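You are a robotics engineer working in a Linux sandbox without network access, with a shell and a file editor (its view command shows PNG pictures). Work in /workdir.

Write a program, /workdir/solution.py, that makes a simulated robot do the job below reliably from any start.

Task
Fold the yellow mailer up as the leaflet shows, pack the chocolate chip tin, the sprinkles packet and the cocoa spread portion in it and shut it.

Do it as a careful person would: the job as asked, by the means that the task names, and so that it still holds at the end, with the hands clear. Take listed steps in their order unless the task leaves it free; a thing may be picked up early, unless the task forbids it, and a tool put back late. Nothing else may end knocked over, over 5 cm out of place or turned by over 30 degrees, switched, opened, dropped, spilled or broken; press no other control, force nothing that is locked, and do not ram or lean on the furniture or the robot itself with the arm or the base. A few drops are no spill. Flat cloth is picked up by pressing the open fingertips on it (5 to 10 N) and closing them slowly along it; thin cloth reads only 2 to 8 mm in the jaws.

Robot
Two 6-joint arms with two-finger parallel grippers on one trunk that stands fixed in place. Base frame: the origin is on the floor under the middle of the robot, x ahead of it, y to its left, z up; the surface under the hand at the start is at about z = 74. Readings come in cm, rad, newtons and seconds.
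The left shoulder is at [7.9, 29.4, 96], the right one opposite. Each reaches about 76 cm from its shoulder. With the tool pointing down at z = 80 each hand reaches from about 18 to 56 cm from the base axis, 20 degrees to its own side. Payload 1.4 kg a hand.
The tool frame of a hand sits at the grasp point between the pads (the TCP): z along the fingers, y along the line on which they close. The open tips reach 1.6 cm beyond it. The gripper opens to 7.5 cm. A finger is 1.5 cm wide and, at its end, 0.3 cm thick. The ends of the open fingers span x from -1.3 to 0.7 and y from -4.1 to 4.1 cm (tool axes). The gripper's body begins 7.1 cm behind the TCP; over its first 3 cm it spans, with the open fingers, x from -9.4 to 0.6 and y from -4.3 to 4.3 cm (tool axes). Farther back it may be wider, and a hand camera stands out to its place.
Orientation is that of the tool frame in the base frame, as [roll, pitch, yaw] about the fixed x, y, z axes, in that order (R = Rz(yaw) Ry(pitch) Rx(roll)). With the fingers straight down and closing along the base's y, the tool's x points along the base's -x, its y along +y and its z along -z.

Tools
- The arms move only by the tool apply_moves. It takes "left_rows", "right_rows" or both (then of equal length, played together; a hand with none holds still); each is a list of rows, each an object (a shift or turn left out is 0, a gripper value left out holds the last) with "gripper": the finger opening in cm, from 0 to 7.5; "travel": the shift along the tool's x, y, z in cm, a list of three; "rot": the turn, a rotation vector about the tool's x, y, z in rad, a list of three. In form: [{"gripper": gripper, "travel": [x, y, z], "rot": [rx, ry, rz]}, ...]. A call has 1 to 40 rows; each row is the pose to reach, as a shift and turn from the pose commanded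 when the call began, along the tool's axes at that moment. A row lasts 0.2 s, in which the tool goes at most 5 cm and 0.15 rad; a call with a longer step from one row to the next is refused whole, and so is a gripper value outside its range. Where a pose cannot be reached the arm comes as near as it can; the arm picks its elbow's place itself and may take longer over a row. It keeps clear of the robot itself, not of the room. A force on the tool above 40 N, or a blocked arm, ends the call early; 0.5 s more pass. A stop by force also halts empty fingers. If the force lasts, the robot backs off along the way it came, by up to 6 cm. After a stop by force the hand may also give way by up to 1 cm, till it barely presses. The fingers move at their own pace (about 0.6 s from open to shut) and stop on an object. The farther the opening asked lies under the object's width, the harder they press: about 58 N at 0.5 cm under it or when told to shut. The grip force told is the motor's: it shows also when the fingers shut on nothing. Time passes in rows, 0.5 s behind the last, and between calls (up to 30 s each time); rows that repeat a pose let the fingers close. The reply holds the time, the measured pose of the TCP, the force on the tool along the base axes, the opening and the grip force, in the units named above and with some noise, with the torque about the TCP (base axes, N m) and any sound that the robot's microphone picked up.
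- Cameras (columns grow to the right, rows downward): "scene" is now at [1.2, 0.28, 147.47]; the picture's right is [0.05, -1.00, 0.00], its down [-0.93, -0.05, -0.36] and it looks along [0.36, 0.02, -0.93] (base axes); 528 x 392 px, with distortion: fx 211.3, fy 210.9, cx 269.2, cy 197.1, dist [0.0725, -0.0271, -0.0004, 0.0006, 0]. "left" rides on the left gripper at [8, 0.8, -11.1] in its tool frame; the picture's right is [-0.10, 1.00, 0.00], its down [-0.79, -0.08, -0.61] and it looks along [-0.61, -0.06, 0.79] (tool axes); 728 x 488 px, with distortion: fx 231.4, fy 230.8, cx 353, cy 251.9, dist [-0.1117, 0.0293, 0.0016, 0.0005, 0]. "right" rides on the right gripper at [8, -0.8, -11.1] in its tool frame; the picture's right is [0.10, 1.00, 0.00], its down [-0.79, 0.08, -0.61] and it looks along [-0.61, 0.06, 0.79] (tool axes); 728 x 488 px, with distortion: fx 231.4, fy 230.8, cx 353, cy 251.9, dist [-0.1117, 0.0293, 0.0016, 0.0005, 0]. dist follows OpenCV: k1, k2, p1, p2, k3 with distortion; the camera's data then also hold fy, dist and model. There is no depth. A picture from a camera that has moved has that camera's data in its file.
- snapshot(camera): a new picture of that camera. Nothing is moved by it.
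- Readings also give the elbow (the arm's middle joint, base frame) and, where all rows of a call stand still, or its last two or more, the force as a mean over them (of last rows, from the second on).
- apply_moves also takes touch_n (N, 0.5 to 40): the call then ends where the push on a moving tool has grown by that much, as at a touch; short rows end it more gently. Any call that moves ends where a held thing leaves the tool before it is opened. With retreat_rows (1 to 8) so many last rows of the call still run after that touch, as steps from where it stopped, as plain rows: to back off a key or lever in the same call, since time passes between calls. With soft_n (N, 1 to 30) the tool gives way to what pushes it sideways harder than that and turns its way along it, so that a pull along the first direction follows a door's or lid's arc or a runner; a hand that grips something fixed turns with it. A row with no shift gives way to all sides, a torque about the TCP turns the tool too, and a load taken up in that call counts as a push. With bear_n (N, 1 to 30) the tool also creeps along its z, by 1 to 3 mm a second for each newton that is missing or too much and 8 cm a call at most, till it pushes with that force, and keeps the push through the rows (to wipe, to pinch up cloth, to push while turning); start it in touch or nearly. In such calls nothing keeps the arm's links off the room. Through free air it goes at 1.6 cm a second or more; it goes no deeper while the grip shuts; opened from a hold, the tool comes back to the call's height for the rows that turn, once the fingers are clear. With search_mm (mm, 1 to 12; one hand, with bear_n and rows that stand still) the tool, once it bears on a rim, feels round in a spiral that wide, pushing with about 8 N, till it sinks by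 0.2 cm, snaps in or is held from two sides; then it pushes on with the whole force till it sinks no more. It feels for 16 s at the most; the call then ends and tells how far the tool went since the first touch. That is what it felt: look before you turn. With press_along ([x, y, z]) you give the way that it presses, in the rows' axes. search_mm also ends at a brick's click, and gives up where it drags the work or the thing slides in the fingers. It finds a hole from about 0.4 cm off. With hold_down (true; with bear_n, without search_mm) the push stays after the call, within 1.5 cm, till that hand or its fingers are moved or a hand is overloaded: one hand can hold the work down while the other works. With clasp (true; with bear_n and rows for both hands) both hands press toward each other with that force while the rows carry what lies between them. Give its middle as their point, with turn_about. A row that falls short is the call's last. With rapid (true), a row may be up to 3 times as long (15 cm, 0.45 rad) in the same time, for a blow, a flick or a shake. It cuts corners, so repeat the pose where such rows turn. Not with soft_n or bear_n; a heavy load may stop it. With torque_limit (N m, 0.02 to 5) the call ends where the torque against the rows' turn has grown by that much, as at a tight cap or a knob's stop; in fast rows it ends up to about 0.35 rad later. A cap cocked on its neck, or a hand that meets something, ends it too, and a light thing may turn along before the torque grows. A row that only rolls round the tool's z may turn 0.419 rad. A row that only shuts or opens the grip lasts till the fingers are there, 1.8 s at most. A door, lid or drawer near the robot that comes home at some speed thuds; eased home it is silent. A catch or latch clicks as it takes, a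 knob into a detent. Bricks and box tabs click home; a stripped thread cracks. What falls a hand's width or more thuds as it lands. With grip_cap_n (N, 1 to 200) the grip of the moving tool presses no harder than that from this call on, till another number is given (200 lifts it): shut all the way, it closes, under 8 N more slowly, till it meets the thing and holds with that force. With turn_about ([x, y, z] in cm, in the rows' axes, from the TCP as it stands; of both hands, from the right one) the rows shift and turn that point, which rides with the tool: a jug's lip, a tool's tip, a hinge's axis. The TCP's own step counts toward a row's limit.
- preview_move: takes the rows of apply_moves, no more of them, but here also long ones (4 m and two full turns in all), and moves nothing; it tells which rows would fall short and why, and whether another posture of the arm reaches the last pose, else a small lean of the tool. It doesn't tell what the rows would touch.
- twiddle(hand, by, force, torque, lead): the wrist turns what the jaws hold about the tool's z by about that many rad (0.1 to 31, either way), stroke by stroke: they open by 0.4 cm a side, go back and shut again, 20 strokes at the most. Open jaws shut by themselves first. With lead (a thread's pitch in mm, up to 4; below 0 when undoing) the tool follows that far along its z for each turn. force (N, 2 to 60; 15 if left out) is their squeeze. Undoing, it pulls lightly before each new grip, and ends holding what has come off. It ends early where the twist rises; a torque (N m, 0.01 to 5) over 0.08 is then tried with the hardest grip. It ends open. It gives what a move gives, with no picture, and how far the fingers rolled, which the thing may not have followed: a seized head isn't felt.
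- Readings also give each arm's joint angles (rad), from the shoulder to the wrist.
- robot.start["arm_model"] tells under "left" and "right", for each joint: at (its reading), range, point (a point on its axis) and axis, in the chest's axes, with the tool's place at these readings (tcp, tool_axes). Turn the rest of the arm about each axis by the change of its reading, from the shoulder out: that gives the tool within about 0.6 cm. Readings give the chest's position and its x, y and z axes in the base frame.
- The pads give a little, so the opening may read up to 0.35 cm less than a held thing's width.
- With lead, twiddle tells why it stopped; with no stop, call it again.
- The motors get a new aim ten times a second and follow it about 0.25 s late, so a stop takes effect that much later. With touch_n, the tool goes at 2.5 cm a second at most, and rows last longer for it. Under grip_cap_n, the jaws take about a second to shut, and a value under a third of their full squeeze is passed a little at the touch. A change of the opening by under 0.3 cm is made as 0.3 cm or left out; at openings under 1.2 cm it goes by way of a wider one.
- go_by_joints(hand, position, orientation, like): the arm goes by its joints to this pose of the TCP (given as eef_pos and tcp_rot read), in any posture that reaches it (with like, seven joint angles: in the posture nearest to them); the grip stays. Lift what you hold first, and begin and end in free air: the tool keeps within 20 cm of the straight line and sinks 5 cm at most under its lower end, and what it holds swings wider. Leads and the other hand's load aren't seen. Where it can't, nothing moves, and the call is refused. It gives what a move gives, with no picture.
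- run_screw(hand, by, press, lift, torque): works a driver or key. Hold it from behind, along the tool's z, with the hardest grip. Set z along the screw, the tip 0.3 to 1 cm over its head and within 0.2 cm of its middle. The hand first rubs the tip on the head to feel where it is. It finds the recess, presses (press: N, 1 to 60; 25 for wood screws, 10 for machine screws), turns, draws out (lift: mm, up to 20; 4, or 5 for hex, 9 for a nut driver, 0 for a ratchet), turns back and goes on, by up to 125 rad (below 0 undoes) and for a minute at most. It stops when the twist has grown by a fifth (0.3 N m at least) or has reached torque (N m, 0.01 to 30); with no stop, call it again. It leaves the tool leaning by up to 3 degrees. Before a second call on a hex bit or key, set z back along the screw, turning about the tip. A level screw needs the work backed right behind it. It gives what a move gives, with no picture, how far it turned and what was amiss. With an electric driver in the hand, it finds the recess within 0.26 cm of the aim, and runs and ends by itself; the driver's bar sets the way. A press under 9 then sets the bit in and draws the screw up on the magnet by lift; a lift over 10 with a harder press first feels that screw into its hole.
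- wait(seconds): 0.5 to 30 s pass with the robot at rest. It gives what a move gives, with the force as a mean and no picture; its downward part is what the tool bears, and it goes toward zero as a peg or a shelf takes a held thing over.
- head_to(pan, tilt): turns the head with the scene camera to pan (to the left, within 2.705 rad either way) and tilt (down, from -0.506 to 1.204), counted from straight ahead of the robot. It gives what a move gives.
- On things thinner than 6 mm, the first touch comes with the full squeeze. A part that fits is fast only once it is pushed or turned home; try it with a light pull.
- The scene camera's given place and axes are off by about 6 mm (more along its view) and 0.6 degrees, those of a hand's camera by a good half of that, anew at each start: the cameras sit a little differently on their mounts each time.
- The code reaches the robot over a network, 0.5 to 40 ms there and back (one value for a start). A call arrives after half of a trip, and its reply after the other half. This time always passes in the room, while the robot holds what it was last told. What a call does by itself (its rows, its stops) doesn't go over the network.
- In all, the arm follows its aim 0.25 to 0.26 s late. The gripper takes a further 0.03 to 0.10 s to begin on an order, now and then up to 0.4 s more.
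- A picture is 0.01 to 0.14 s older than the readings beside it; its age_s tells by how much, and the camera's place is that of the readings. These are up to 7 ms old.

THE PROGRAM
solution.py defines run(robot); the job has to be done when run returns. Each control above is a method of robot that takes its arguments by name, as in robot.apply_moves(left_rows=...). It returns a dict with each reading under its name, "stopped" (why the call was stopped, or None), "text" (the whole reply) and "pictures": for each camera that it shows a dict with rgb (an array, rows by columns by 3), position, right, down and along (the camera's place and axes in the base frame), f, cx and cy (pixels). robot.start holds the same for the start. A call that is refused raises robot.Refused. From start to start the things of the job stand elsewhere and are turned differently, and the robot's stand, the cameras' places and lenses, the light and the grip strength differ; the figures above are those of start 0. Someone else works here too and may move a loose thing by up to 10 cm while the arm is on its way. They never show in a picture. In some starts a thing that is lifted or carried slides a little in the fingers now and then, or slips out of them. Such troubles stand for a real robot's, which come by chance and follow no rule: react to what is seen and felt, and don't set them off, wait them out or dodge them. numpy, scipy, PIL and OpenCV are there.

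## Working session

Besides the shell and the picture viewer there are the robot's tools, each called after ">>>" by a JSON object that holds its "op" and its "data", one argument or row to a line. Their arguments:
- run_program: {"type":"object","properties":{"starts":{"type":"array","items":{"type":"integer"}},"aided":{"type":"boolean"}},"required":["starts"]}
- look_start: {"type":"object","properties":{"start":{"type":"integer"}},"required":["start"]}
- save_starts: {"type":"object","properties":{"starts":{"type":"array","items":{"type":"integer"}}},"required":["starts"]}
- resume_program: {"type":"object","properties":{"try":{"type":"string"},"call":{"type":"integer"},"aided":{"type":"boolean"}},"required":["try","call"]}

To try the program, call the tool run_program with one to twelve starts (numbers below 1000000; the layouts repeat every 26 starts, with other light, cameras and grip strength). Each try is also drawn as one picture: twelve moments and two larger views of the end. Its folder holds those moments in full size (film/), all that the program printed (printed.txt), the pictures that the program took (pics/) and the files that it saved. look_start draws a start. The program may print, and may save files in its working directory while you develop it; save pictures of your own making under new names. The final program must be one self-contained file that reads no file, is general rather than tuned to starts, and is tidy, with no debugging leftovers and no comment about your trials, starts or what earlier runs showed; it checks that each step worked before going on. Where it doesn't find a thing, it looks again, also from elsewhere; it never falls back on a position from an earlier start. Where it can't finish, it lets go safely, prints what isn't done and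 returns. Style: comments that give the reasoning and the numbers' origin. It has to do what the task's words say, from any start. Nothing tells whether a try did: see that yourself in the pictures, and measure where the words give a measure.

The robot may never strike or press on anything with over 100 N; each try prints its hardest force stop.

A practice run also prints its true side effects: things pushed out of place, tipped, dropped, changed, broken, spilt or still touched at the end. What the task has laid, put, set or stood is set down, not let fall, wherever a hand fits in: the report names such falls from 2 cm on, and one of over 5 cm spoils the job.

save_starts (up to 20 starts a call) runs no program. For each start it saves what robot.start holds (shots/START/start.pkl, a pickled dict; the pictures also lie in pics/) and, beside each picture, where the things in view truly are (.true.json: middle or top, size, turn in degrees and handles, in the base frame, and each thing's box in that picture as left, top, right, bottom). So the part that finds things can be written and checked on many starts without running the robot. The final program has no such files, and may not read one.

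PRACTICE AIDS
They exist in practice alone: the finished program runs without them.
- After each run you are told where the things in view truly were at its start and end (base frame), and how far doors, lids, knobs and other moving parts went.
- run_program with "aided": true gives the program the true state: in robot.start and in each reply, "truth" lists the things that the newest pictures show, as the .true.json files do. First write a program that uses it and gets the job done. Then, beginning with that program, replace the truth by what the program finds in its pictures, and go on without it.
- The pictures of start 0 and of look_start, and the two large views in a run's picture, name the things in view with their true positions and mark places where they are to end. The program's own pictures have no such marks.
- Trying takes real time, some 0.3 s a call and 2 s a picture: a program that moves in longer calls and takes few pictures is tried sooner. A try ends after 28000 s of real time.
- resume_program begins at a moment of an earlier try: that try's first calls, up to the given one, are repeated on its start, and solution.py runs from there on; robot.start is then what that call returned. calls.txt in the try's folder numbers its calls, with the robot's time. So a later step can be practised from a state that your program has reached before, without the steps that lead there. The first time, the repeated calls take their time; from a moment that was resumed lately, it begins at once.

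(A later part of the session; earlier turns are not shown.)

```bash
cd /workdir; wc src/*; cat src/a_geometry.py
```

```text
  233  1195  9647 src/a_geometry.py
  312  2135 16960 src/b_vision.py
  176  1015  8773 src/c_motion.py
   25    78   762 src/e_job.py
  746  4423 36142 total
import cmath
import math

import cv2
import numpy as np
from scipy.ndimage import map_coordinates
from scipy.spatial.transform import Rotation

# Units are cm, N and degrees; joint angles and rotation vectors are in rad.
TABLE = 74.0
HANDS = ('left', 'right')
EX, EY, EZ = np.eye(3)


class Failed(Exception):
    """A step could not be made to work."""


def vec(*values):
    return np.array(values, float)


def unit(v):
    return v / (np.linalg.norm(v, axis=-1, keepdims=True) + 1e-12)


def rotv(w):
    angle = np.sqrt(w[0] * w[0] + w[1] * w[1] + w[2] * w[2])
    if angle < 1e-12:
        return np.eye(3)
    x, y, z = np.asarray(w) / angle
    k = np.array([[0, -z, y], [z, 0, -x], [-y, x, 0]])
    return np.eye(3) + np.sin(angle) * k + (1 - np.cos(angle)) * k @ k


def logr(rot):
    return Rotation.from_matrix(rot).as_rotvec()


def turn(axis, degrees):
    return rotv(np.radians(degrees) * np.asarray(axis))


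def wrap(degrees):
    return (degrees + 180.0) % 360.0 - 180.0


def sind(degrees):
    return np.sin(np.radians(degrees))


def cosd(degrees):
    return np.cos(np.radians(degrees))


def heading(degrees):
    return vec(cosd(degrees), sind(degrees), 0)


def bearing(v):
    return np.degrees(np.arctan2(v[1], v[0]))


class Kinematics:
    """One arm, as robot.start['arm_model'] gives it."""
    JOINTS = [0, 1, 3, 4, 5, 6]     # the third of the seven readings never moves

    def __init__(self, start, hand):
        model = start['arm_model'][hand]
        origin, axes = np.array(start['chest position']), np.array(start['chest axes'])
        self.zero = np.array(model['at'])[self.JOINTS]
        self.limits = np.array(model['range'])[self.JOINTS]
        self.points = np.array(model['point'])[self.JOINTS] @ axes + origin
        self.axes = unit(np.array(model['axis'])[self.JOINTS] @ axes)
        self.tcp = np.array(model['tcp']) @ axes + origin
        self.tool = Rotation.from_matrix((np.array(model['tool_axes']) @ axes).T).as_matrix()
        # For the closed-form solution: joints 2 to 4 swing in one upright plane, in which points are
        # complex numbers, and the last two axes cross in the wrist.
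        up = self.axes[0] * np.sign(self.axes[0][2])
        self.plane = np.array([unit(np.cross(self.axes[1], up)), self.axes[1], up])
        wrist = self.points[5] + self.axes[5] * ((self.points[4] - self.points[5]) @ self.axes[5])
        self.wrist_in_tool = (wrist - self.tcp) @ self.tool
        self.knots = [complex(*(self.plane @ (p - self.points[0]))[::2])
                      for p in (*self.points[1:4], wrist)]
        self.hand = self.plane @ self.tool
        self.fifth = self.plane @ self.axes[4]

    def chain(self, q):
        """TCP, tool axes, and each joint's point and axis."""
        rot, shift, points, axes = np.eye(3), np.zeros(3), [], []
        for point, axis, angle in zip(self.points, self.axes, q - self.zero):
            points.append(rot @ point + shift)
            axes.append(rot @ axis)
            step = rotv(axis * angle)
            shift = shift + rot @ (point - step @ point)
            rot = rot @ step
        return rot @ self.tcp + shift, rot @ self.tool, np.array(points), np.array(axes)

    def pose(self, q):
        return self.chain(q)[:2]

    def jacobian(self, q):
        p, rot, points, axes = self.chain(q)
        return p, rot, np.vstack([np.cross(axes, p - points).T, axes.T])

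    def solve(self, p, rot):
        """Joint angles for a pose, and the room left to the nearest limit (below 0: out of reach)."""
        x, y, z = self.plane @ (p + rot @ self.wrist_in_tool - self.points[0])
        swing = math.atan2(y, x)
        hand = rotv((0, 0, -swing)) @ self.plane @ rot
        pitch = complex(*hand[::2, 2]) / complex(*self.hand[::2, 2])
        pitch /= abs(pitch) + 1e-12
        shoulder, elbow, cuff, wrist = self.knots
        upper, fore = elbow - shoulder, cuff - elbow
        span = complex(math.hypot(x, y), z) + (cuff - wrist) * pitch - shoulder
        cos = (abs(span) ** 2 - abs(upper) ** 2 - abs(fore) ** 2) / (2 * abs(upper) * abs(fore))
        bend = cmath.rect(1, -math.acos(min(1, max(-1, cos)))) / (fore / upper) * abs(fore / upper)
        lift = cmath.phase(span / (upper + fore * bend))
        fifth = complex(*self.fifth[::2]) * pitch
        across, before = hand[0] * fifth.real + hand[2] * fifth.imag, self.fifth @ self.hand
        q = self.zero + (
            swing * np.sign(self.axes[0][2]), -lift, -cmath.phase(bend),
            lift + cmath.phase(bend) - cmath.phase(pitch),
            (math.asin(min(1, max(-1, hand[1, 2]))) - math.asin(self.hand[1, 2]))
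            * np.sign(np.cross(self.fifth, self.hand[:, 2])[1]),
            (math.atan2(before[1], before[0]) - math.atan2(across[1], across[0]))
            * np.sign(self.axes[5] @ self.tool[:, 2]))
        middle = self.limits.mean(1)
        q = (q - middle + np.pi) % (2 * np.pi) - np.pi + middle
        return q, min((q - self.limits[:, 0]).min(), (self.limits[:, 1] - q).min(), 3 * (0.95 - cos))


# ---------------------------------------------------------------- the mailer
# The blank, measured in rectified hand-camera pictures. Its frame lies in the middle of the floor
# panel: u runs along the length, v toward the lid. Paired panels are keyed by (name, sign of u).
CARD = 0.15
HALF_LENGTH, HALF_DEPTH, HEIGHT = 9.57, 5.6, 6.0


def lay_out_blank():
    """For each panel: its parent, a point of its crease, the way it sticks out, its outline."""
    def both(half):
        return half + [(-u, v) for u, v in half[::-1]]

    panels = {
        'floor': (None, (0, 0), (0, 1), both([(9.57, -5.6), (9.57, 5.6)])),
        'front': ('floor', (0, -5.6), (0, -1), both([(9.35, -11.5), (9.35, -5.6)])),
        'back': ('floor', (0, 5.6), (0, 1), both([(9.35, 5.6), (9.35, 11.6)])),
        'lid': ('back', (0, 11.6), (0, 1), both([(8.75, 11.6), (8.75, 22.57)])),
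        'flap': ('lid', (0, 22.57), (0, 1),
                 both([(8.17, 22.57), (8.17, 26.2), (7.6, 27.5), (6.3, 28.08)])),
    }
    ear = [(9.35, 5.8), (13.9, 5.8), (14.3, 6.2), (14.3, 9.83), (11.93, 11.23), (9.35, 11.42)]
    wing = [(8.75, 11.75), (10, 12.05), (11, 12.67), (12, 13.67), (13, 15), (13.77, 16.4),
            (13.77, 20.27), (8.75, 22)]
    for s in (1, -1):
        for name, parent, outline in (
                ('front ear', 'front', [(u, -v) for u, v in ear]),
                ('back ear', 'back', ear),
                ('wing', 'lid', wing),
                ('outer', 'floor', [(9.57, -5.63), (15.6, -5.63), (15.6, 5.63), (9.57, 5.63)]),
                ('rim', ('outer', s), [(15.6, -5.33), (16.05, -5.33), (16.05, 5.33), (15.6, 5.33)]),
                ('inner', ('rim', s),
                 [(16.05, -5.33), (21.8, -5.08), (21.8, 5.08), (16.05, 5.33)])):
            panels[name, s] = (parent, (s * outline[0][0], 0), (s, 0),
                               [(s * u, v) for u, v in outline])
    return panels


class Panel:
    def __init__(self, parent, crease, out, outline):
        self.parent = parent
        self.crease, self.out = vec(*crease, 0), vec(*out, 0)
        self.axis = np.cross(self.out, EZ)      # a positive angle folds the panel up
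        corners = np.c_[np.array(outline, float), np.zeros(len(outline))]
        if np.cross(corners[1] - corners[0], corners[2] - corners[1])[2] < 0:
            corners = corners[::-1]
        self.corners = corners
        self.sides = np.roll(corners, -1, 0) - corners
        self.normals = unit(np.cross(self.sides, EZ))
        self.offsets = (self.normals * corners).sum(1)


PANELS = {name: Panel(*spec) for name, spec in lay_out_blank().items()}
HINGES = list(PANELS)[1:]


def lineage(name):
    """The hinges that move a panel."""
    return [] if name == 'floor' else lineage(PANELS[name].parent) + [name]


class Mailer:
    """The blank at a place, with its creases at given angles."""

    def __init__(self, centre, axes, angles):
        self.centre, self.axes, self.angles = centre, axes, angles
        self.yaw = bearing(axes[:, 0])
        self.frames = {'floor': (centre, axes)}
        for name in HINGES:
            panel = PANELS[name]
            origin, rot = self.frames[panel.parent]
            folded = rot @ turn(panel.axis, angles[name])
            self.frames[name] = (origin + (rot - folded) @ panel.crease, folded)

    def at(self, u, v, z=0.0):
        return self.centre + self.axes @ vec(u, v, z)

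    def on(self, name, points):
        """Where points of a panel, given as they lie in the flat blank, now are."""
        origin, rot = self.frames[name]
        return origin + np.asarray(points, float) @ rot.T

    def outline(self, name):
        return self.on(name, PANELS[name].corners)

    def bent(self, angles):
        return Mailer(self.centre, self.axes, {**self.angles, **angles})

    def moved(self, centre, yaw):
        return Mailer(vec(centre[0], centre[1], self.centre[2]), turn(EZ, yaw), self.angles)

    def trace(self, eye, targets):
        """The first panel (-1: none) on the ray to each target, and its depth (the target's is 1)."""
        first, depth = np.full(len(targets), -1), np.full(len(targets), np.inf)
        for i, (name, panel) in enumerate(PANELS.items()):
            origin, rot = self.frames[name]
            start, rays = (eye - origin) @ rot, (targets - eye) @ rot
            t = -start[2] / np.where(abs(rays[:, 2]) < 1e-9, 1e-9, rays[:, 2])
            inside = ((start + t[:, None] * rays) @ panel.normals.T <= panel.offsets).all(1)
            hit = inside & (t > 0) & (t < depth)
            first[hit], depth[hit] = i, t[hit]
        return first, depth
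```

```bash
cd /workdir; cat src/b_vision.py src/c_motion.py src/e_job.py
```

```text
# ---------------------------------------------------------------- pictures
class View:
    """A picture with its lens and the best guess of the camera's pose."""

    def __init__(self, camera, picture, joints=None):
        self.camera, self.joints, self.rgb = camera, joints, picture['rgb']
        self.told = (np.array(picture['position'], float),
                     np.array([picture['right'], picture['down'], picture['along']]).T)
        self.eye, self.axes = self.told
        self.focal = vec(picture['f'], picture.get('fy', picture['f']))
        self.middle = vec(picture['cx'], picture['cy'])
        self.dist = np.array(picture.get('dist', [0] * 5), float)
        self.size = self.rgb.shape[1::-1]
        smooth = cv2.GaussianBlur(self.rgb.astype(np.float32), (0, 0), 0.7)
        red, green, blue = smooth.transpose(2, 0, 1)
        self.light = smooth.max(2)
        # The card reads 0.6 to 0.9 in any light, the wooden top 0.15 to 0.35, grey things 0.
        self.yellow = (np.minimum(red, 1.15 * green) - blue) / (red + 20)

    def project(self, points):
        local = (np.asarray(points, float) - self.eye) @ self.axes
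        xy = local[..., :2] / np.maximum(local[..., 2:], 0.05)
        x, y = xy[..., 0], xy[..., 1]
        k1, k2, p1, p2, k3 = self.dist
        r = np.minimum(x * x + y * y, 4.5)      # the lens model holds only inside the picture
        radial = 1 + k1 * r + k2 * r * r + k3 * r ** 3
        bent = np.stack([x * radial + 2 * p1 * x * y + p2 * (r + 2 * x * x),
                         y * radial + p1 * (r + 2 * y * y) + 2 * p2 * x * y], -1)
        return bent * self.focal + self.middle

    def sees(self, points, border=2):
        pixels = self.project(points)
        ahead = (points - self.eye) @ self.axes[:, 2] > 3
        return ahead & ((pixels >= border) & (pixels < np.array(self.size) - border)).all(-1)

    @staticmethod
    def read(image, pixels):
        return map_coordinates(image, [pixels[..., 1], pixels[..., 0]], order=1, cval=0.0)

    def from_above(self, image, xs, ys, z=TABLE):
        """The picture laid out on a level plane, rows along x; and where it is in view."""
        grid = np.stack(np.meshgrid(xs, ys, [z], indexing='ij'), -1)[:, :, 0]
        pixels = self.project(grid).astype(np.float32)
        return cv2.remap(image, pixels[..., 0], pixels[..., 1], cv2.INTER_LINEAR), self.sees(grid)


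def sample_edges():
    """Points every 0.5 cm along the panels' edges, as (panel, point, direction)."""
    owners, points, ways = [], [], []
    for i, (name, panel) in enumerate(PANELS.items()):
        for corner, side in zip(panel.corners, panel.sides):
            length = np.linalg.norm(side)
            if length < 1:
                continue
            for t in np.linspace(0.3, length - 0.3, int(2 * length)) / length:
                point = corner + t * side
                if name == 'front' and abs(point[0]) < 1.5 and point[1] < -11:
                    continue        # the thumb notch
                owners.append(i)
                points.append(point)
                ways.append(side / length)
    return np.array(owners), np.array(points), np.array(ways)


EDGE_OWNER, EDGE_POINT, EDGE_WAY = sample_edges()
MOVES = np.array([[hinge in lineage(name) for hinge in HINGES] for name in PANELS])
DARK = 75       # brightness under which a pixel is taken for a gripper, which may hide anything


class Tracker:
    """One Kalman filter over the mailer's pose, its crease angles, and the errors of the cameras
    and arms. Fitting the mailer's edges in a hand picture thus also tells where that hand truly is.
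    """
    POSE, ANGLES, HEAD = slice(0, 6), slice(6, 22), slice(22, 28)
    SIZE = 76
    # Links give way under load, in rad per N m (fitted to pictures of a pressing hand).
    FLEX = vec(0.65, 0.65, 0.65, 5.7, 5.7, 5.7) / 1000
    MIDDLE = vec(40, 0, TABLE)

    def __init__(self, start):
        self.kin = {hand: Kinematics(start, hand) for hand in HANDS}
        self.x, spread = np.zeros(self.SIZE), np.zeros(self.SIZE)
        self.x[2] = TABLE + CARD / 2
        spread[self.POSE], spread[self.ANGLES] = [3, 3, 0.03, 0.002, 0.002, 0.1], 0.002
        spread[self.HEAD] = [0.6, 0.6, 1.0] + [0.01] * 3
        self.parts, self.lens, self.last_joints = {}, {}, {}
        for hand, first in zip(HANDS, (28, 52)):
            # Joint zeros, the arm's foot, the camera's mount, and the rest, which varies with posture.
            part = {key: slice(first + 6 * i, first + 6 * i + 6)
                    for i, key in enumerate(('joints', 'foot', 'mount', 'local'))}
            spread[part['joints']] = np.radians([1, 1, 1.5, 2.5, 2, 2.5])
            spread[part['foot']] = [0.8] * 3 + [0.01] * 3
            spread[part['mount']] = [0.3] * 3 + [0.006] * 3
            spread[part['local']] = [0.15] * 3 + [0.005] * 3
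            self.parts[hand] = part
            p = np.array(start[hand + '_eef_pos'])
            rot = Rotation.from_euler('xyz', start[hand + '_tcp_rot']).as_matrix()
            eye, axes = View(hand, start['pictures'][hand]).told
            self.lens[hand] = ((eye - p) @ rot, rot.T @ axes)
        self.spread = spread
        self.cov = np.diag(spread ** 2)
        # The fingertips are known to be only some millimetres off over the table.
        for hand, side in zip(HANDS, (1, -1)):
            kin = self.kin[hand]
            q, _ = kin.solve(vec(42, 10 * side, 80), np.diag([-1.0, 1, -1]))
            self.update(self.tool(hand, q)[2][:3], kin.pose(q)[0] - self.tool(hand, q)[0], 0.4)

    def update(self, jac, error, sigma):
        gain = self.cov @ jac.T @ np.linalg.inv(jac @ self.cov @ jac.T + sigma ** 2 * np.eye(len(jac)))
        self.x = self.x + gain @ error
        self.cov = self.cov - gain @ jac @ self.cov

    def assume(self, index, value, sigma):
        self.x[index] = value
        self.cov[index, :] = self.cov[:, index] = 0
        self.cov[index, index] = sigma ** 2

    def expect_pose(self, centre, yaw, shift, swing):
        for index, value, sigma in ((0, centre[0], shift), (1, centre[1], shift),
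                                    (5, np.radians(yaw), np.radians(swing))):
            self.assume(index, value, sigma)

    def expect_angle(self, name, angle, sigma):
        self.assume(6 + HINGES.index(name), np.radians(angle), np.radians(sigma))

    def loosen(self, shift, swing, bend=0.0):
        """The mailer has been touched and may have moved by about this much."""
        self.cov[[0, 1, 5], [0, 1, 5]] += vec(shift, shift, np.radians(swing)) ** 2
        self.cov[range(6, 22), range(6, 22)] += np.radians(bend) ** 2

    def doubt(self, name):
        index = 6 + HINGES.index(name)
        return np.degrees(np.sqrt(self.cov[index, index]))

    def mailer(self):
        x = self.x
        return Mailer(x[:3].copy(), rotv(vec(x[3], x[4], 0)) @ rotv(vec(0, 0, x[5])),
                      dict(zip(HINGES, np.degrees(x[self.ANGLES]))))

    def sag(self, hand, q, force):
        """How far the links bend under the gripper's weight (10 N) and its push on the world."""
        p, rot, points, axes = self.kin[hand].chain(q)
        moments = np.cross(p - 8 * rot[:, 2] - points, -10 * EZ) - np.cross(p - points, force)
        return self.FLEX * (moments * axes).sum(1) / 100

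    def tool(self, hand, q, force=np.zeros(3)):
        """The true TCP and tool axes at these readings, and how they shift and turn with the state."""
        part = self.parts[hand]
        foot, local = self.x[part['foot']], self.x[part['local']]
        p, rot, jac = self.kin[hand].jacobian(q + self.x[part['joints']] + self.sag(hand, q, force))
        twist = np.zeros((6, self.SIZE))
        twist[:, part['joints']] = jac
        twist[:, part['foot']] = twist[:, part['local']] = np.eye(6)
        twist[:3, part['foot'].start + 3:part['foot'].stop] = np.cross(np.eye(3), p - self.MIDDLE).T
        return (p + foot[:3] + np.cross(foot[3:], p - self.MIDDLE) + local[:3],
                rotv(foot[3:] + local[3:]) @ rot, twist)

    def joints_for(self, hand, p, rot, force=np.zeros(3)):
        """The readings at which the tool truly has this pose, and the room to the joints' limits."""
        part = self.parts[hand]
        foot, local = self.x[part['foot']], self.x[part['local']]
        q, room = self.kin[hand].solve(p - foot[:3] - np.cross(foot[3:], p - self.MIDDLE) - local[:3],
                                       rotv(-foot[3:] - local[3:]) @ rot)
        return q - self.x[part['joints']] - self.sag(hand, q, force), room

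    def place(self, view):
        """Give a view its best pose; returns how that shifts and turns with the state."""
        if view.camera == 'scene':
            eye, axes = view.told
            error, twist = self.x[self.HEAD], np.zeros((6, self.SIZE))
            view.eye, view.axes = eye + axes @ error[:3], axes @ rotv(error[3:])
            twist[:, self.HEAD] = np.kron(np.eye(2), axes)
            return twist
        p, rot, twist = self.tool(view.camera, *view.joints)
        (eye, axes), mount = self.lens[view.camera], self.parts[view.camera]['mount']
        view.eye = p + rot @ (eye + self.x[mount][:3])
        view.axes = rot @ rotv(self.x[mount][3:]) @ axes
        twist[:3] += np.cross(twist[3:].T, view.eye - p).T
        twist[:, mount] = np.kron(np.eye(2), rot)
        return twist

    def new_posture(self, hand, q):
        """The posture's own error is forgotten over about a radian of joint travel."""
        keep = np.exp(-np.linalg.norm(q - self.last_joints.get(hand, q)))
        self.last_joints[hand], part = q, self.parts[hand]['local']
        self.x[part] *= keep
        self.cov[part, :] *= keep
        self.cov[:, part] *= keep
        self.cov[part, part] += np.diag((1 - keep ** 2) * self.spread[part] ** 2)

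    def find_fingertips(self, view, opening):
        """The fingertips ride with the camera, so their place in the picture shows its mount."""
        hand, found = view.camera, 0
        for side in (1, -1):
            twist = self.place(view)
            p, rot, tool_twist = self.tool(hand, *view.joints)
            tip = p + rot @ vec(0.6, side * (opening / 2 + 0.2), 1.6)
            pixel = view.project(tip)
            x, y = np.round(pixel).astype(int) - 18
            patch = cv2.resize(view.light[y:y + 36, x:x + 36], None, fx=4, fy=4)
            bright, dark = np.median(patch[:16]), np.percentile(patch[100:], 10)
            _, labels = cv2.connectedComponents((patch < (bright + dark) / 2).astype(np.uint8))
            rows, columns = np.nonzero(labels == np.bincount(labels[-1])[1:].argmax() + 1
                                       if labels[-1].any() else labels < 0)
            if bright < dark + 70 or not len(rows) or not 8 < rows.min() < 120:
                continue
            if np.ptp(columns[rows < rows.min() + 16]) > 44:
                continue        # something dark lies right behind the tip
            seen = vec(columns[rows < rows.min() + 8].mean() + 0.5, rows.min()) / 4 - 0.5 + (x, y)
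            slope = (view.project(tip + 0.01 * np.eye(3)) - pixel).T / 0.01
            motion = (tool_twist[:3] + np.cross(tool_twist[3:].T, tip - p).T
                      - twist[:3] - np.cross(twist[3:].T, tip - view.eye).T)
            self.update(slope @ motion, seen - pixel, 0.7)
            found += 1
        return found == 2

    def edge_errors(self, view, mailer, cov, widest):
        """How far the picture's card edges lie from the model's, in pixels across the edge."""
        twist = self.place(view)
        rots = np.array([mailer.frames[name][1] for name in PANELS])[EDGE_OWNER]
        origins = np.array([mailer.frames[name][0] for name in PANELS])[EDGE_OWNER]
        points = origins + np.einsum('nij,nj->ni', rots, EDGE_POINT)
        keep = np.nonzero(view.sees(points))[0]
        points, rots, owner = points[keep], rots[keep], EDGE_OWNER[keep]
        ways = np.einsum('nij,nj->ni', rots, EDGE_WAY[keep])
        across = unit(np.cross(ways, points - view.eye))
        across *= np.sign((across * np.cross(ways, rots[:, :, 2])).sum(1))[:, None]
        pixel_size = np.linalg.norm(points - view.eye, axis=1) / view.focal[0]
        step = across * pixel_size[:, None]
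        inside, _ = mailer.trace(view.eye, points - 1.5 * step)
        outside = np.maximum(mailer.trace(view.eye, points + 1.5 * step)[0],
                             mailer.trace(view.eye, points + 4 * step)[0])
        keep = (inside == owner) & (outside < 0)
        points, rots, owner, ways, step, pixel_size = (
            a[keep] for a in (points, rots, owner, ways, step, pixel_size))

        pixels = view.project(points)
        slope = np.stack([view.project(points + 0.01 * e) - pixels for e in np.eye(3)], -1) / 0.01
        along = np.einsum('nij,nj->ni', slope, ways)
        normal = unit(along[:, ::-1] * [-1, 1])
        normal *= np.sign(np.einsum('ni,nij,nj->n', normal, slope, step))[:, None]
        pull = np.einsum('ni,nij->nj', normal, slope)
        jac = -np.c_[pull, np.cross(points - view.eye, pull)] @ twist
        jac[:, self.POSE] = np.c_[pull, np.cross(points - mailer.centre, pull)]
        for i, name in enumerate(HINGES):
            panel = PANELS[name]
            lever = np.cross(points - mailer.on(name, panel.crease), pull)
            jac[:, 6 + i] = MOVES[owner, i] * (lever @ (mailer.frames[name][1] @ panel.axis))

        reach = np.clip(2.5 * np.sqrt(((jac @ cov) * jac).sum(1)) + 2, 3, widest)
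        offsets = np.arange(-widest - 2, widest + 2.1, 0.5)
        line = pixels[:, None] + offsets[:, None] * normal[:, None]
        yellow, light = view.read(view.yellow, line), view.read(view.light, line)
        drop = yellow[:, :-4] - yellow[:, 4:]
        lit = np.minimum(light[:, :-8], light[:, 8:]) > DARK
        drop = drop[:, 2:-2] * (lit & (yellow[:, :-8] > 0.45) & (yellow[:, 8:] < 0.5))
        offsets = offsets[4:-4]
        score = drop * np.exp(-(offsets / reach[:, None]) ** 2) * (abs(offsets) <= reach[:, None])
        best, each = np.clip(score.argmax(1), 1, len(offsets) - 2), np.arange(len(points))
        before, peak, after = (drop[each, best + k] for k in (-1, 0, 1))
        error = offsets[best] + 0.5 * np.clip(
            0.5 * (before - after) / np.minimum(before - 2 * peak + after, -1e-6), -1, 1)
        error -= CARD / 2 * abs((pull * rots[:, :, 2]).sum(1))
        good = (peak > 0.1) & (score.max(1) > 0)
        # Half a pixel of noise and half a millimetre of model error.
        sigma = np.hypot(0.5, 0.05 / pixel_size)
        return jac[good], error[good], sigma[good], reach[good], owner[good]

    def fit(self, views):
        """Fit the state to the card's edges, searching ever closer to them."""
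        prior, knowledge, cov = self.x.copy(), np.linalg.inv(self.cov), self.cov
        for share, widest in ((1, 36), (0.4, 24), (0.15, 16), (0.05, 10), (0.01, 6), (0, 4), (0, 4)):
            mailer = self.mailer()
            found = [self.edge_errors(view, mailer, share * self.cov + cov * (share < 1), widest)
                     for view in views]
            jac, error, sigma, reach, owner = (np.concatenate(a) for a in zip(*found))
            step, scale = np.zeros(self.SIZE), np.maximum(sigma, reach / 4)
            for _ in range(8):
                # Neighbouring points err alike, so about five count as one.
                weight = 0.2 / (scale ** 2 + (error - jac @ step) ** 2)
                info = knowledge + (jac.T * weight) @ jac
                step = np.linalg.solve(info, jac.T @ (weight * error) + knowledge @ (prior - self.x))
            self.x, cov = self.x + step, np.linalg.inv(info)
        self.cov = (cov + cov.T) / 2
        for view in views:
            self.place(view)
        return int((abs(error - jac @ step) < 2 * scale).sum())


def card_evidence(view):
    """+1 where the picture is yellow, -1 where it is something else, 0 where it is dark."""
    return np.clip((view.yellow - 0.48) * 10, -1, 1) * (view.light > DARK)


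def search_flat_blank(view):
    """Centre, yaw and match (1: all yellow) of the flat blank, by trying every place and turn."""
    cell = 0.5
    xs, ys = np.arange(-10, 115, cell), np.arange(-75, 75, cell)
    evidence, seen = view.from_above(card_evidence(view).astype(np.float32), xs, ys)
    evidence, half, best = evidence * seen, int(30 / cell), (-1, None, None)
    for yaw in range(-180, 180, 4):
        shape = np.zeros((2 * half + 1, 2 * half + 1), np.float32)
        for panel in PANELS.values():
            corners = (panel.corners @ turn(EZ, yaw).T)[:, 1::-1] / cell + half
            cv2.fillConvexPoly(shape, np.round(corners * 16).astype(np.int32), 1, shift=4)
        match = cv2.matchTemplate(evidence, shape, cv2.TM_CCORR) / shape.sum()
        i, j = np.unravel_index(match.argmax(), match.shape)
        if match[i, j] > best[0]:
            best = (match[i, j], vec(xs[i + half], ys[j + half]), yaw)
    return best


# ---------------------------------------------------------------- moving
TIP = vec(0.1, 0, 1.6)      # the end of the shut fingers, in tool axes
OPEN, SHUT = 7.5, 0.0


def tool_axes(camera, tilt=0.0, toward=0.0):
    """Fingers leaning `tilt` off straight down, pointing to the heading `toward`, with the camera
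    as near as may be to the heading `camera`."""
    z = sind(tilt) * heading(toward) - cosd(tilt) * EZ
    x = unit(heading(camera) - z * (heading(camera) @ z))
    return np.array([x, np.cross(z, x), z]).T


class Aim:
    """A true pose of the tool, given by where one of its points is, and its push on the world."""

    def __init__(self, place, axes, point=TIP, force=(0, 0, 0)):
        self.p, self.axes, self.force = place - axes @ point, axes, np.array(force, float)

    @property
    def tip(self):
        return self.p + self.axes @ TIP

    def shifted(self, by, force=(0, 0, 0)):
        return Aim(self.tip + by, self.axes, force=force)

    def pushing(self, force):
        return self.shifted(0, force)

    def toward(self, other, t):
        return Aim(self.tip + t * (other.tip - self.tip),
                   self.axes @ rotv(t * logr(self.axes.T @ other.axes)),
                   force=self.force + t * (other.force - self.force))


class Arms:
    """Moves the hands to true poses. The joints are springs with friction, so each command lies
    beyond its aim by the friction's lag and by the stretch that gives the wanted push."""
    STIFFNESS = vec(80, 80, 80, 10, 10, 10)     # N m per rad, from pressing on the table
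    LAG = np.radians([0.3, 0.85, 0.6, 0.5, 0.5, 0.42])      # of a joint behind its last motion

    def __init__(self, robot, tracker):
        self.robot, self.tracker, self.reply = robot, tracker, robot.start
        self.command, self.aim, self.way, self.bias, self.goal = {}, {}, {}, {}, {}
        for hand in HANDS:
            self.way[hand] = np.zeros(6)
            self.start_afresh(hand)

    def joints(self, hand):
        return np.array(self.reply[hand + '_joint angles'])[Kinematics.JOINTS]

    def opening(self, hand):
        return self.reply[hand + '_width']

    def actual(self, hand):
        force = self.aim[hand].force if hand in self.aim else np.zeros(3)
        p, rot, _ = self.tracker.tool(hand, self.joints(hand), force)
        return Aim(p, rot, np.zeros(3))

    def start_afresh(self, hand):
        """After a call that ended early, the command is about where the arm is."""
        self.goal[hand], self.bias[hand] = self.joints(hand), np.zeros(6)
        self.command[hand] = self.tracker.kin[hand].pose(self.goal[hand] + self.LAG * self.way[hand])
        self.aim[hand] = self.actual(hand)

    def room(self, hand, aims):
        """The least room to the joints' limits over these aims, in rad."""
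        return min(self.tracker.joints_for(hand, aim.p, aim.axes)[1] for aim in aims)

    def command_for(self, hand, aim):
        kin = self.tracker.kin[hand]
        q, room = self.tracker.joints_for(hand, aim.p, aim.axes, aim.force)
        if room < -0.02:
            raise Failed(f'the {hand} hand cannot reach {aim.tip.round()}')
        self.way[hand] = np.clip(self.way[hand] + (q - self.goal[hand]) / np.radians(0.3), -1, 1)
        self.goal[hand] = q
        _, rot, jac = kin.jacobian(q)
        torque = (jac[:3].T @ aim.force + jac[3:].T @ np.cross(rot @ TIP, aim.force)) / 100
        q = q + torque / self.STIFFNESS + self.LAG * self.way[hand] + self.bias[hand]
        return kin.pose(np.clip(q, kin.limits[:, 0] + 0.01, kin.limits[:, 1] - 0.01))

    def move(self, paths, step=1.5, rest=2, grip=None, **options):
        """Play paths ({hand: aim or list of aims}, lists of one length) at `step` cm a row."""
        paths = {hand: path if isinstance(path, list) else [path] for hand, path in paths.items()}
        rows = {hand: [] for hand in paths}
        for aims in zip(*paths.values()):
            count = max(max(np.linalg.norm(aim.tip - self.aim[hand].tip) / step,
                            np.linalg.norm(logr(self.aim[hand].axes.T @ aim.axes)) / 0.11,
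                            np.linalg.norm(aim.force - self.aim[hand].force) / 4, 1)
                        for hand, aim in zip(paths, aims))
            count = math.ceil(count - 1e-6)
            for hand, aim in zip(paths, aims):
                rows[hand] += [self.command_for(hand, self.aim[hand].toward(aim, (i + 1) / count))
                               for i in range(count)]
                self.aim[hand] = aim
        for hand in rows:
            rows[hand] += rows[hand][-1:] * rest
        self.play(rows, grip or {}, options)

    def play(self, rows, grip, options):
        """Send commanded poses, split so that no row and no call is too long."""
        fine, last = {hand: [] for hand in rows}, dict(self.command)
        for poses in zip(*rows.values()):
            steps = {hand: (p - last[hand][0], logr(last[hand][1].T @ rot))
                     for hand, (p, rot) in zip(rows, poses)}
            count = max(int(max(np.linalg.norm(d) / 4.8, np.linalg.norm(w) / 0.145)) + 1
                        for d, w in steps.values())
            for hand, (d, w) in steps.items():
                p, rot = last[hand]
                fine[hand] += [(p + d * t, rot @ rotv(w * t)) for t in np.arange(1, count + 1) / count]
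                last[hand] = fine[hand][-1]
        total, done = len(next(iter(fine.values()))), 0
        while done < total:
            # A call's turn is a rotation vector, which must stay short of half a turn.
            count = min(40, total - done)
            while any(np.linalg.norm(logr(self.command[hand][1].T @ rot)) > 2.5
                      for hand in fine for _, rot in fine[hand][done:done + count]):
                count -= 1
            call = {}
            for hand in fine:
                p0, rot0 = self.command[hand]
                jaws = {'gripper': float(grip[hand])} if hand in grip else {}
                call[hand + '_rows'] = [
                    {'travel': ((p - p0) @ rot0).tolist(), 'rot': logr(rot0.T @ rot).tolist(), **jaws}
                    for p, rot in fine[hand][done:done + count]]
                self.command[hand] = fine[hand][done + count - 1]
            self.reply, done = self.robot.apply_moves(**call, **options), done + count
            text = self.reply['text']
            if self.reply['stopped'] or 'out of reach' in text or 'would meet' in text:
                for hand in fine:
                    self.start_afresh(hand)
                raise Failed(self.reply['stopped'] or 'an arm fell short of its path')

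    def settle(self, hand, within=0.15):
        """Nudge the joints until the fingertips are this near their aim (in free air)."""
        aim = self.aim[hand]
        for _ in range(4):
            if np.linalg.norm(self.actual(hand).tip - aim.tip) < within:
                break
            self.goal[hand] = self.tracker.joints_for(hand, aim.p, aim.axes, aim.force)[0]
            error = self.goal[hand] - self.joints(hand)
            off = abs(error) > np.radians([0.08, 0.08, 0.08, 0.25, 0.25, 0.5])
            onward = off & (error * self.way[hand] > 0.9 * abs(error))
            self.bias[hand] = np.clip(self.bias[hand] + 0.7 * error * onward, -0.02, 0.02)
            self.way[hand] = np.where(off, np.sign(error), self.way[hand])
            self.move({hand: aim}, rest=1)

    def swing(self, targets, grip=None):
        """Go to far aims along straight lines of the joints, which no joint limit can block."""
        paths = {}
        for hand, aim in targets.items():
            q, room = self.tracker.joints_for(hand, aim.p, aim.axes)
            if room < -0.02:
                raise Failed(f'the {hand} hand cannot reach {aim.tip.round()}')
            paths[hand] = (self.goal[hand], q)
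            self.bias[hand] *= 0.5
        count = max(math.ceil((abs(b - a) / vec(6, 8, 8, 10, 9, 9)).max() * 88) + 1
                    for a, b in paths.values())
        self.move({hand: [Aim(*self.tracker.tool(hand, a + (b - a) * i / count)[:2], np.zeros(3))
                          for i in range(1, count)] + [targets[hand]]
                   for hand, (a, b) in paths.items()}, step=4.5, grip=grip)

    def set_grip(self, hand, opening, **options):
        self.move({hand: self.aim[hand]}, rest=3, grip={hand: opening}, **options)

    def view(self, camera):
        picture = self.robot.snapshot(camera=camera)['pictures'][camera]
        if camera == 'scene':
            view = View(camera, picture)
        else:
            view = View(camera, picture, (self.joints(camera), self.aim[camera].force))
            self.tracker.new_posture(camera, self.joints(camera))
        self.tracker.place(view)
        return view


# ---------------------------------------------------------------- the job
SIDE = {'left': 1, 'right': -1}
OTHER = {'left': 'right', 'right': 'left'}


class Job:
    def __init__(self, robot):
        self.robot, self.tracker = robot, Tracker(robot.start)
        self.arms = Arms(robot, self.tracker)
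        self.edge = None

    @property
    def mailer(self):
        return self.tracker.mailer()

    def look(self, *cameras):
        views = [self.arms.view(camera) for camera in cameras]
        self.tracker.fit(views)
        return views

    def stand_by(self, *hands):
        """Hands up and aside, out of the head camera's view of the work."""
        self.arms.swing({hand: Aim(vec(33, 38 * SIDE[hand], 95), tool_axes(180)) for hand in hands})
```

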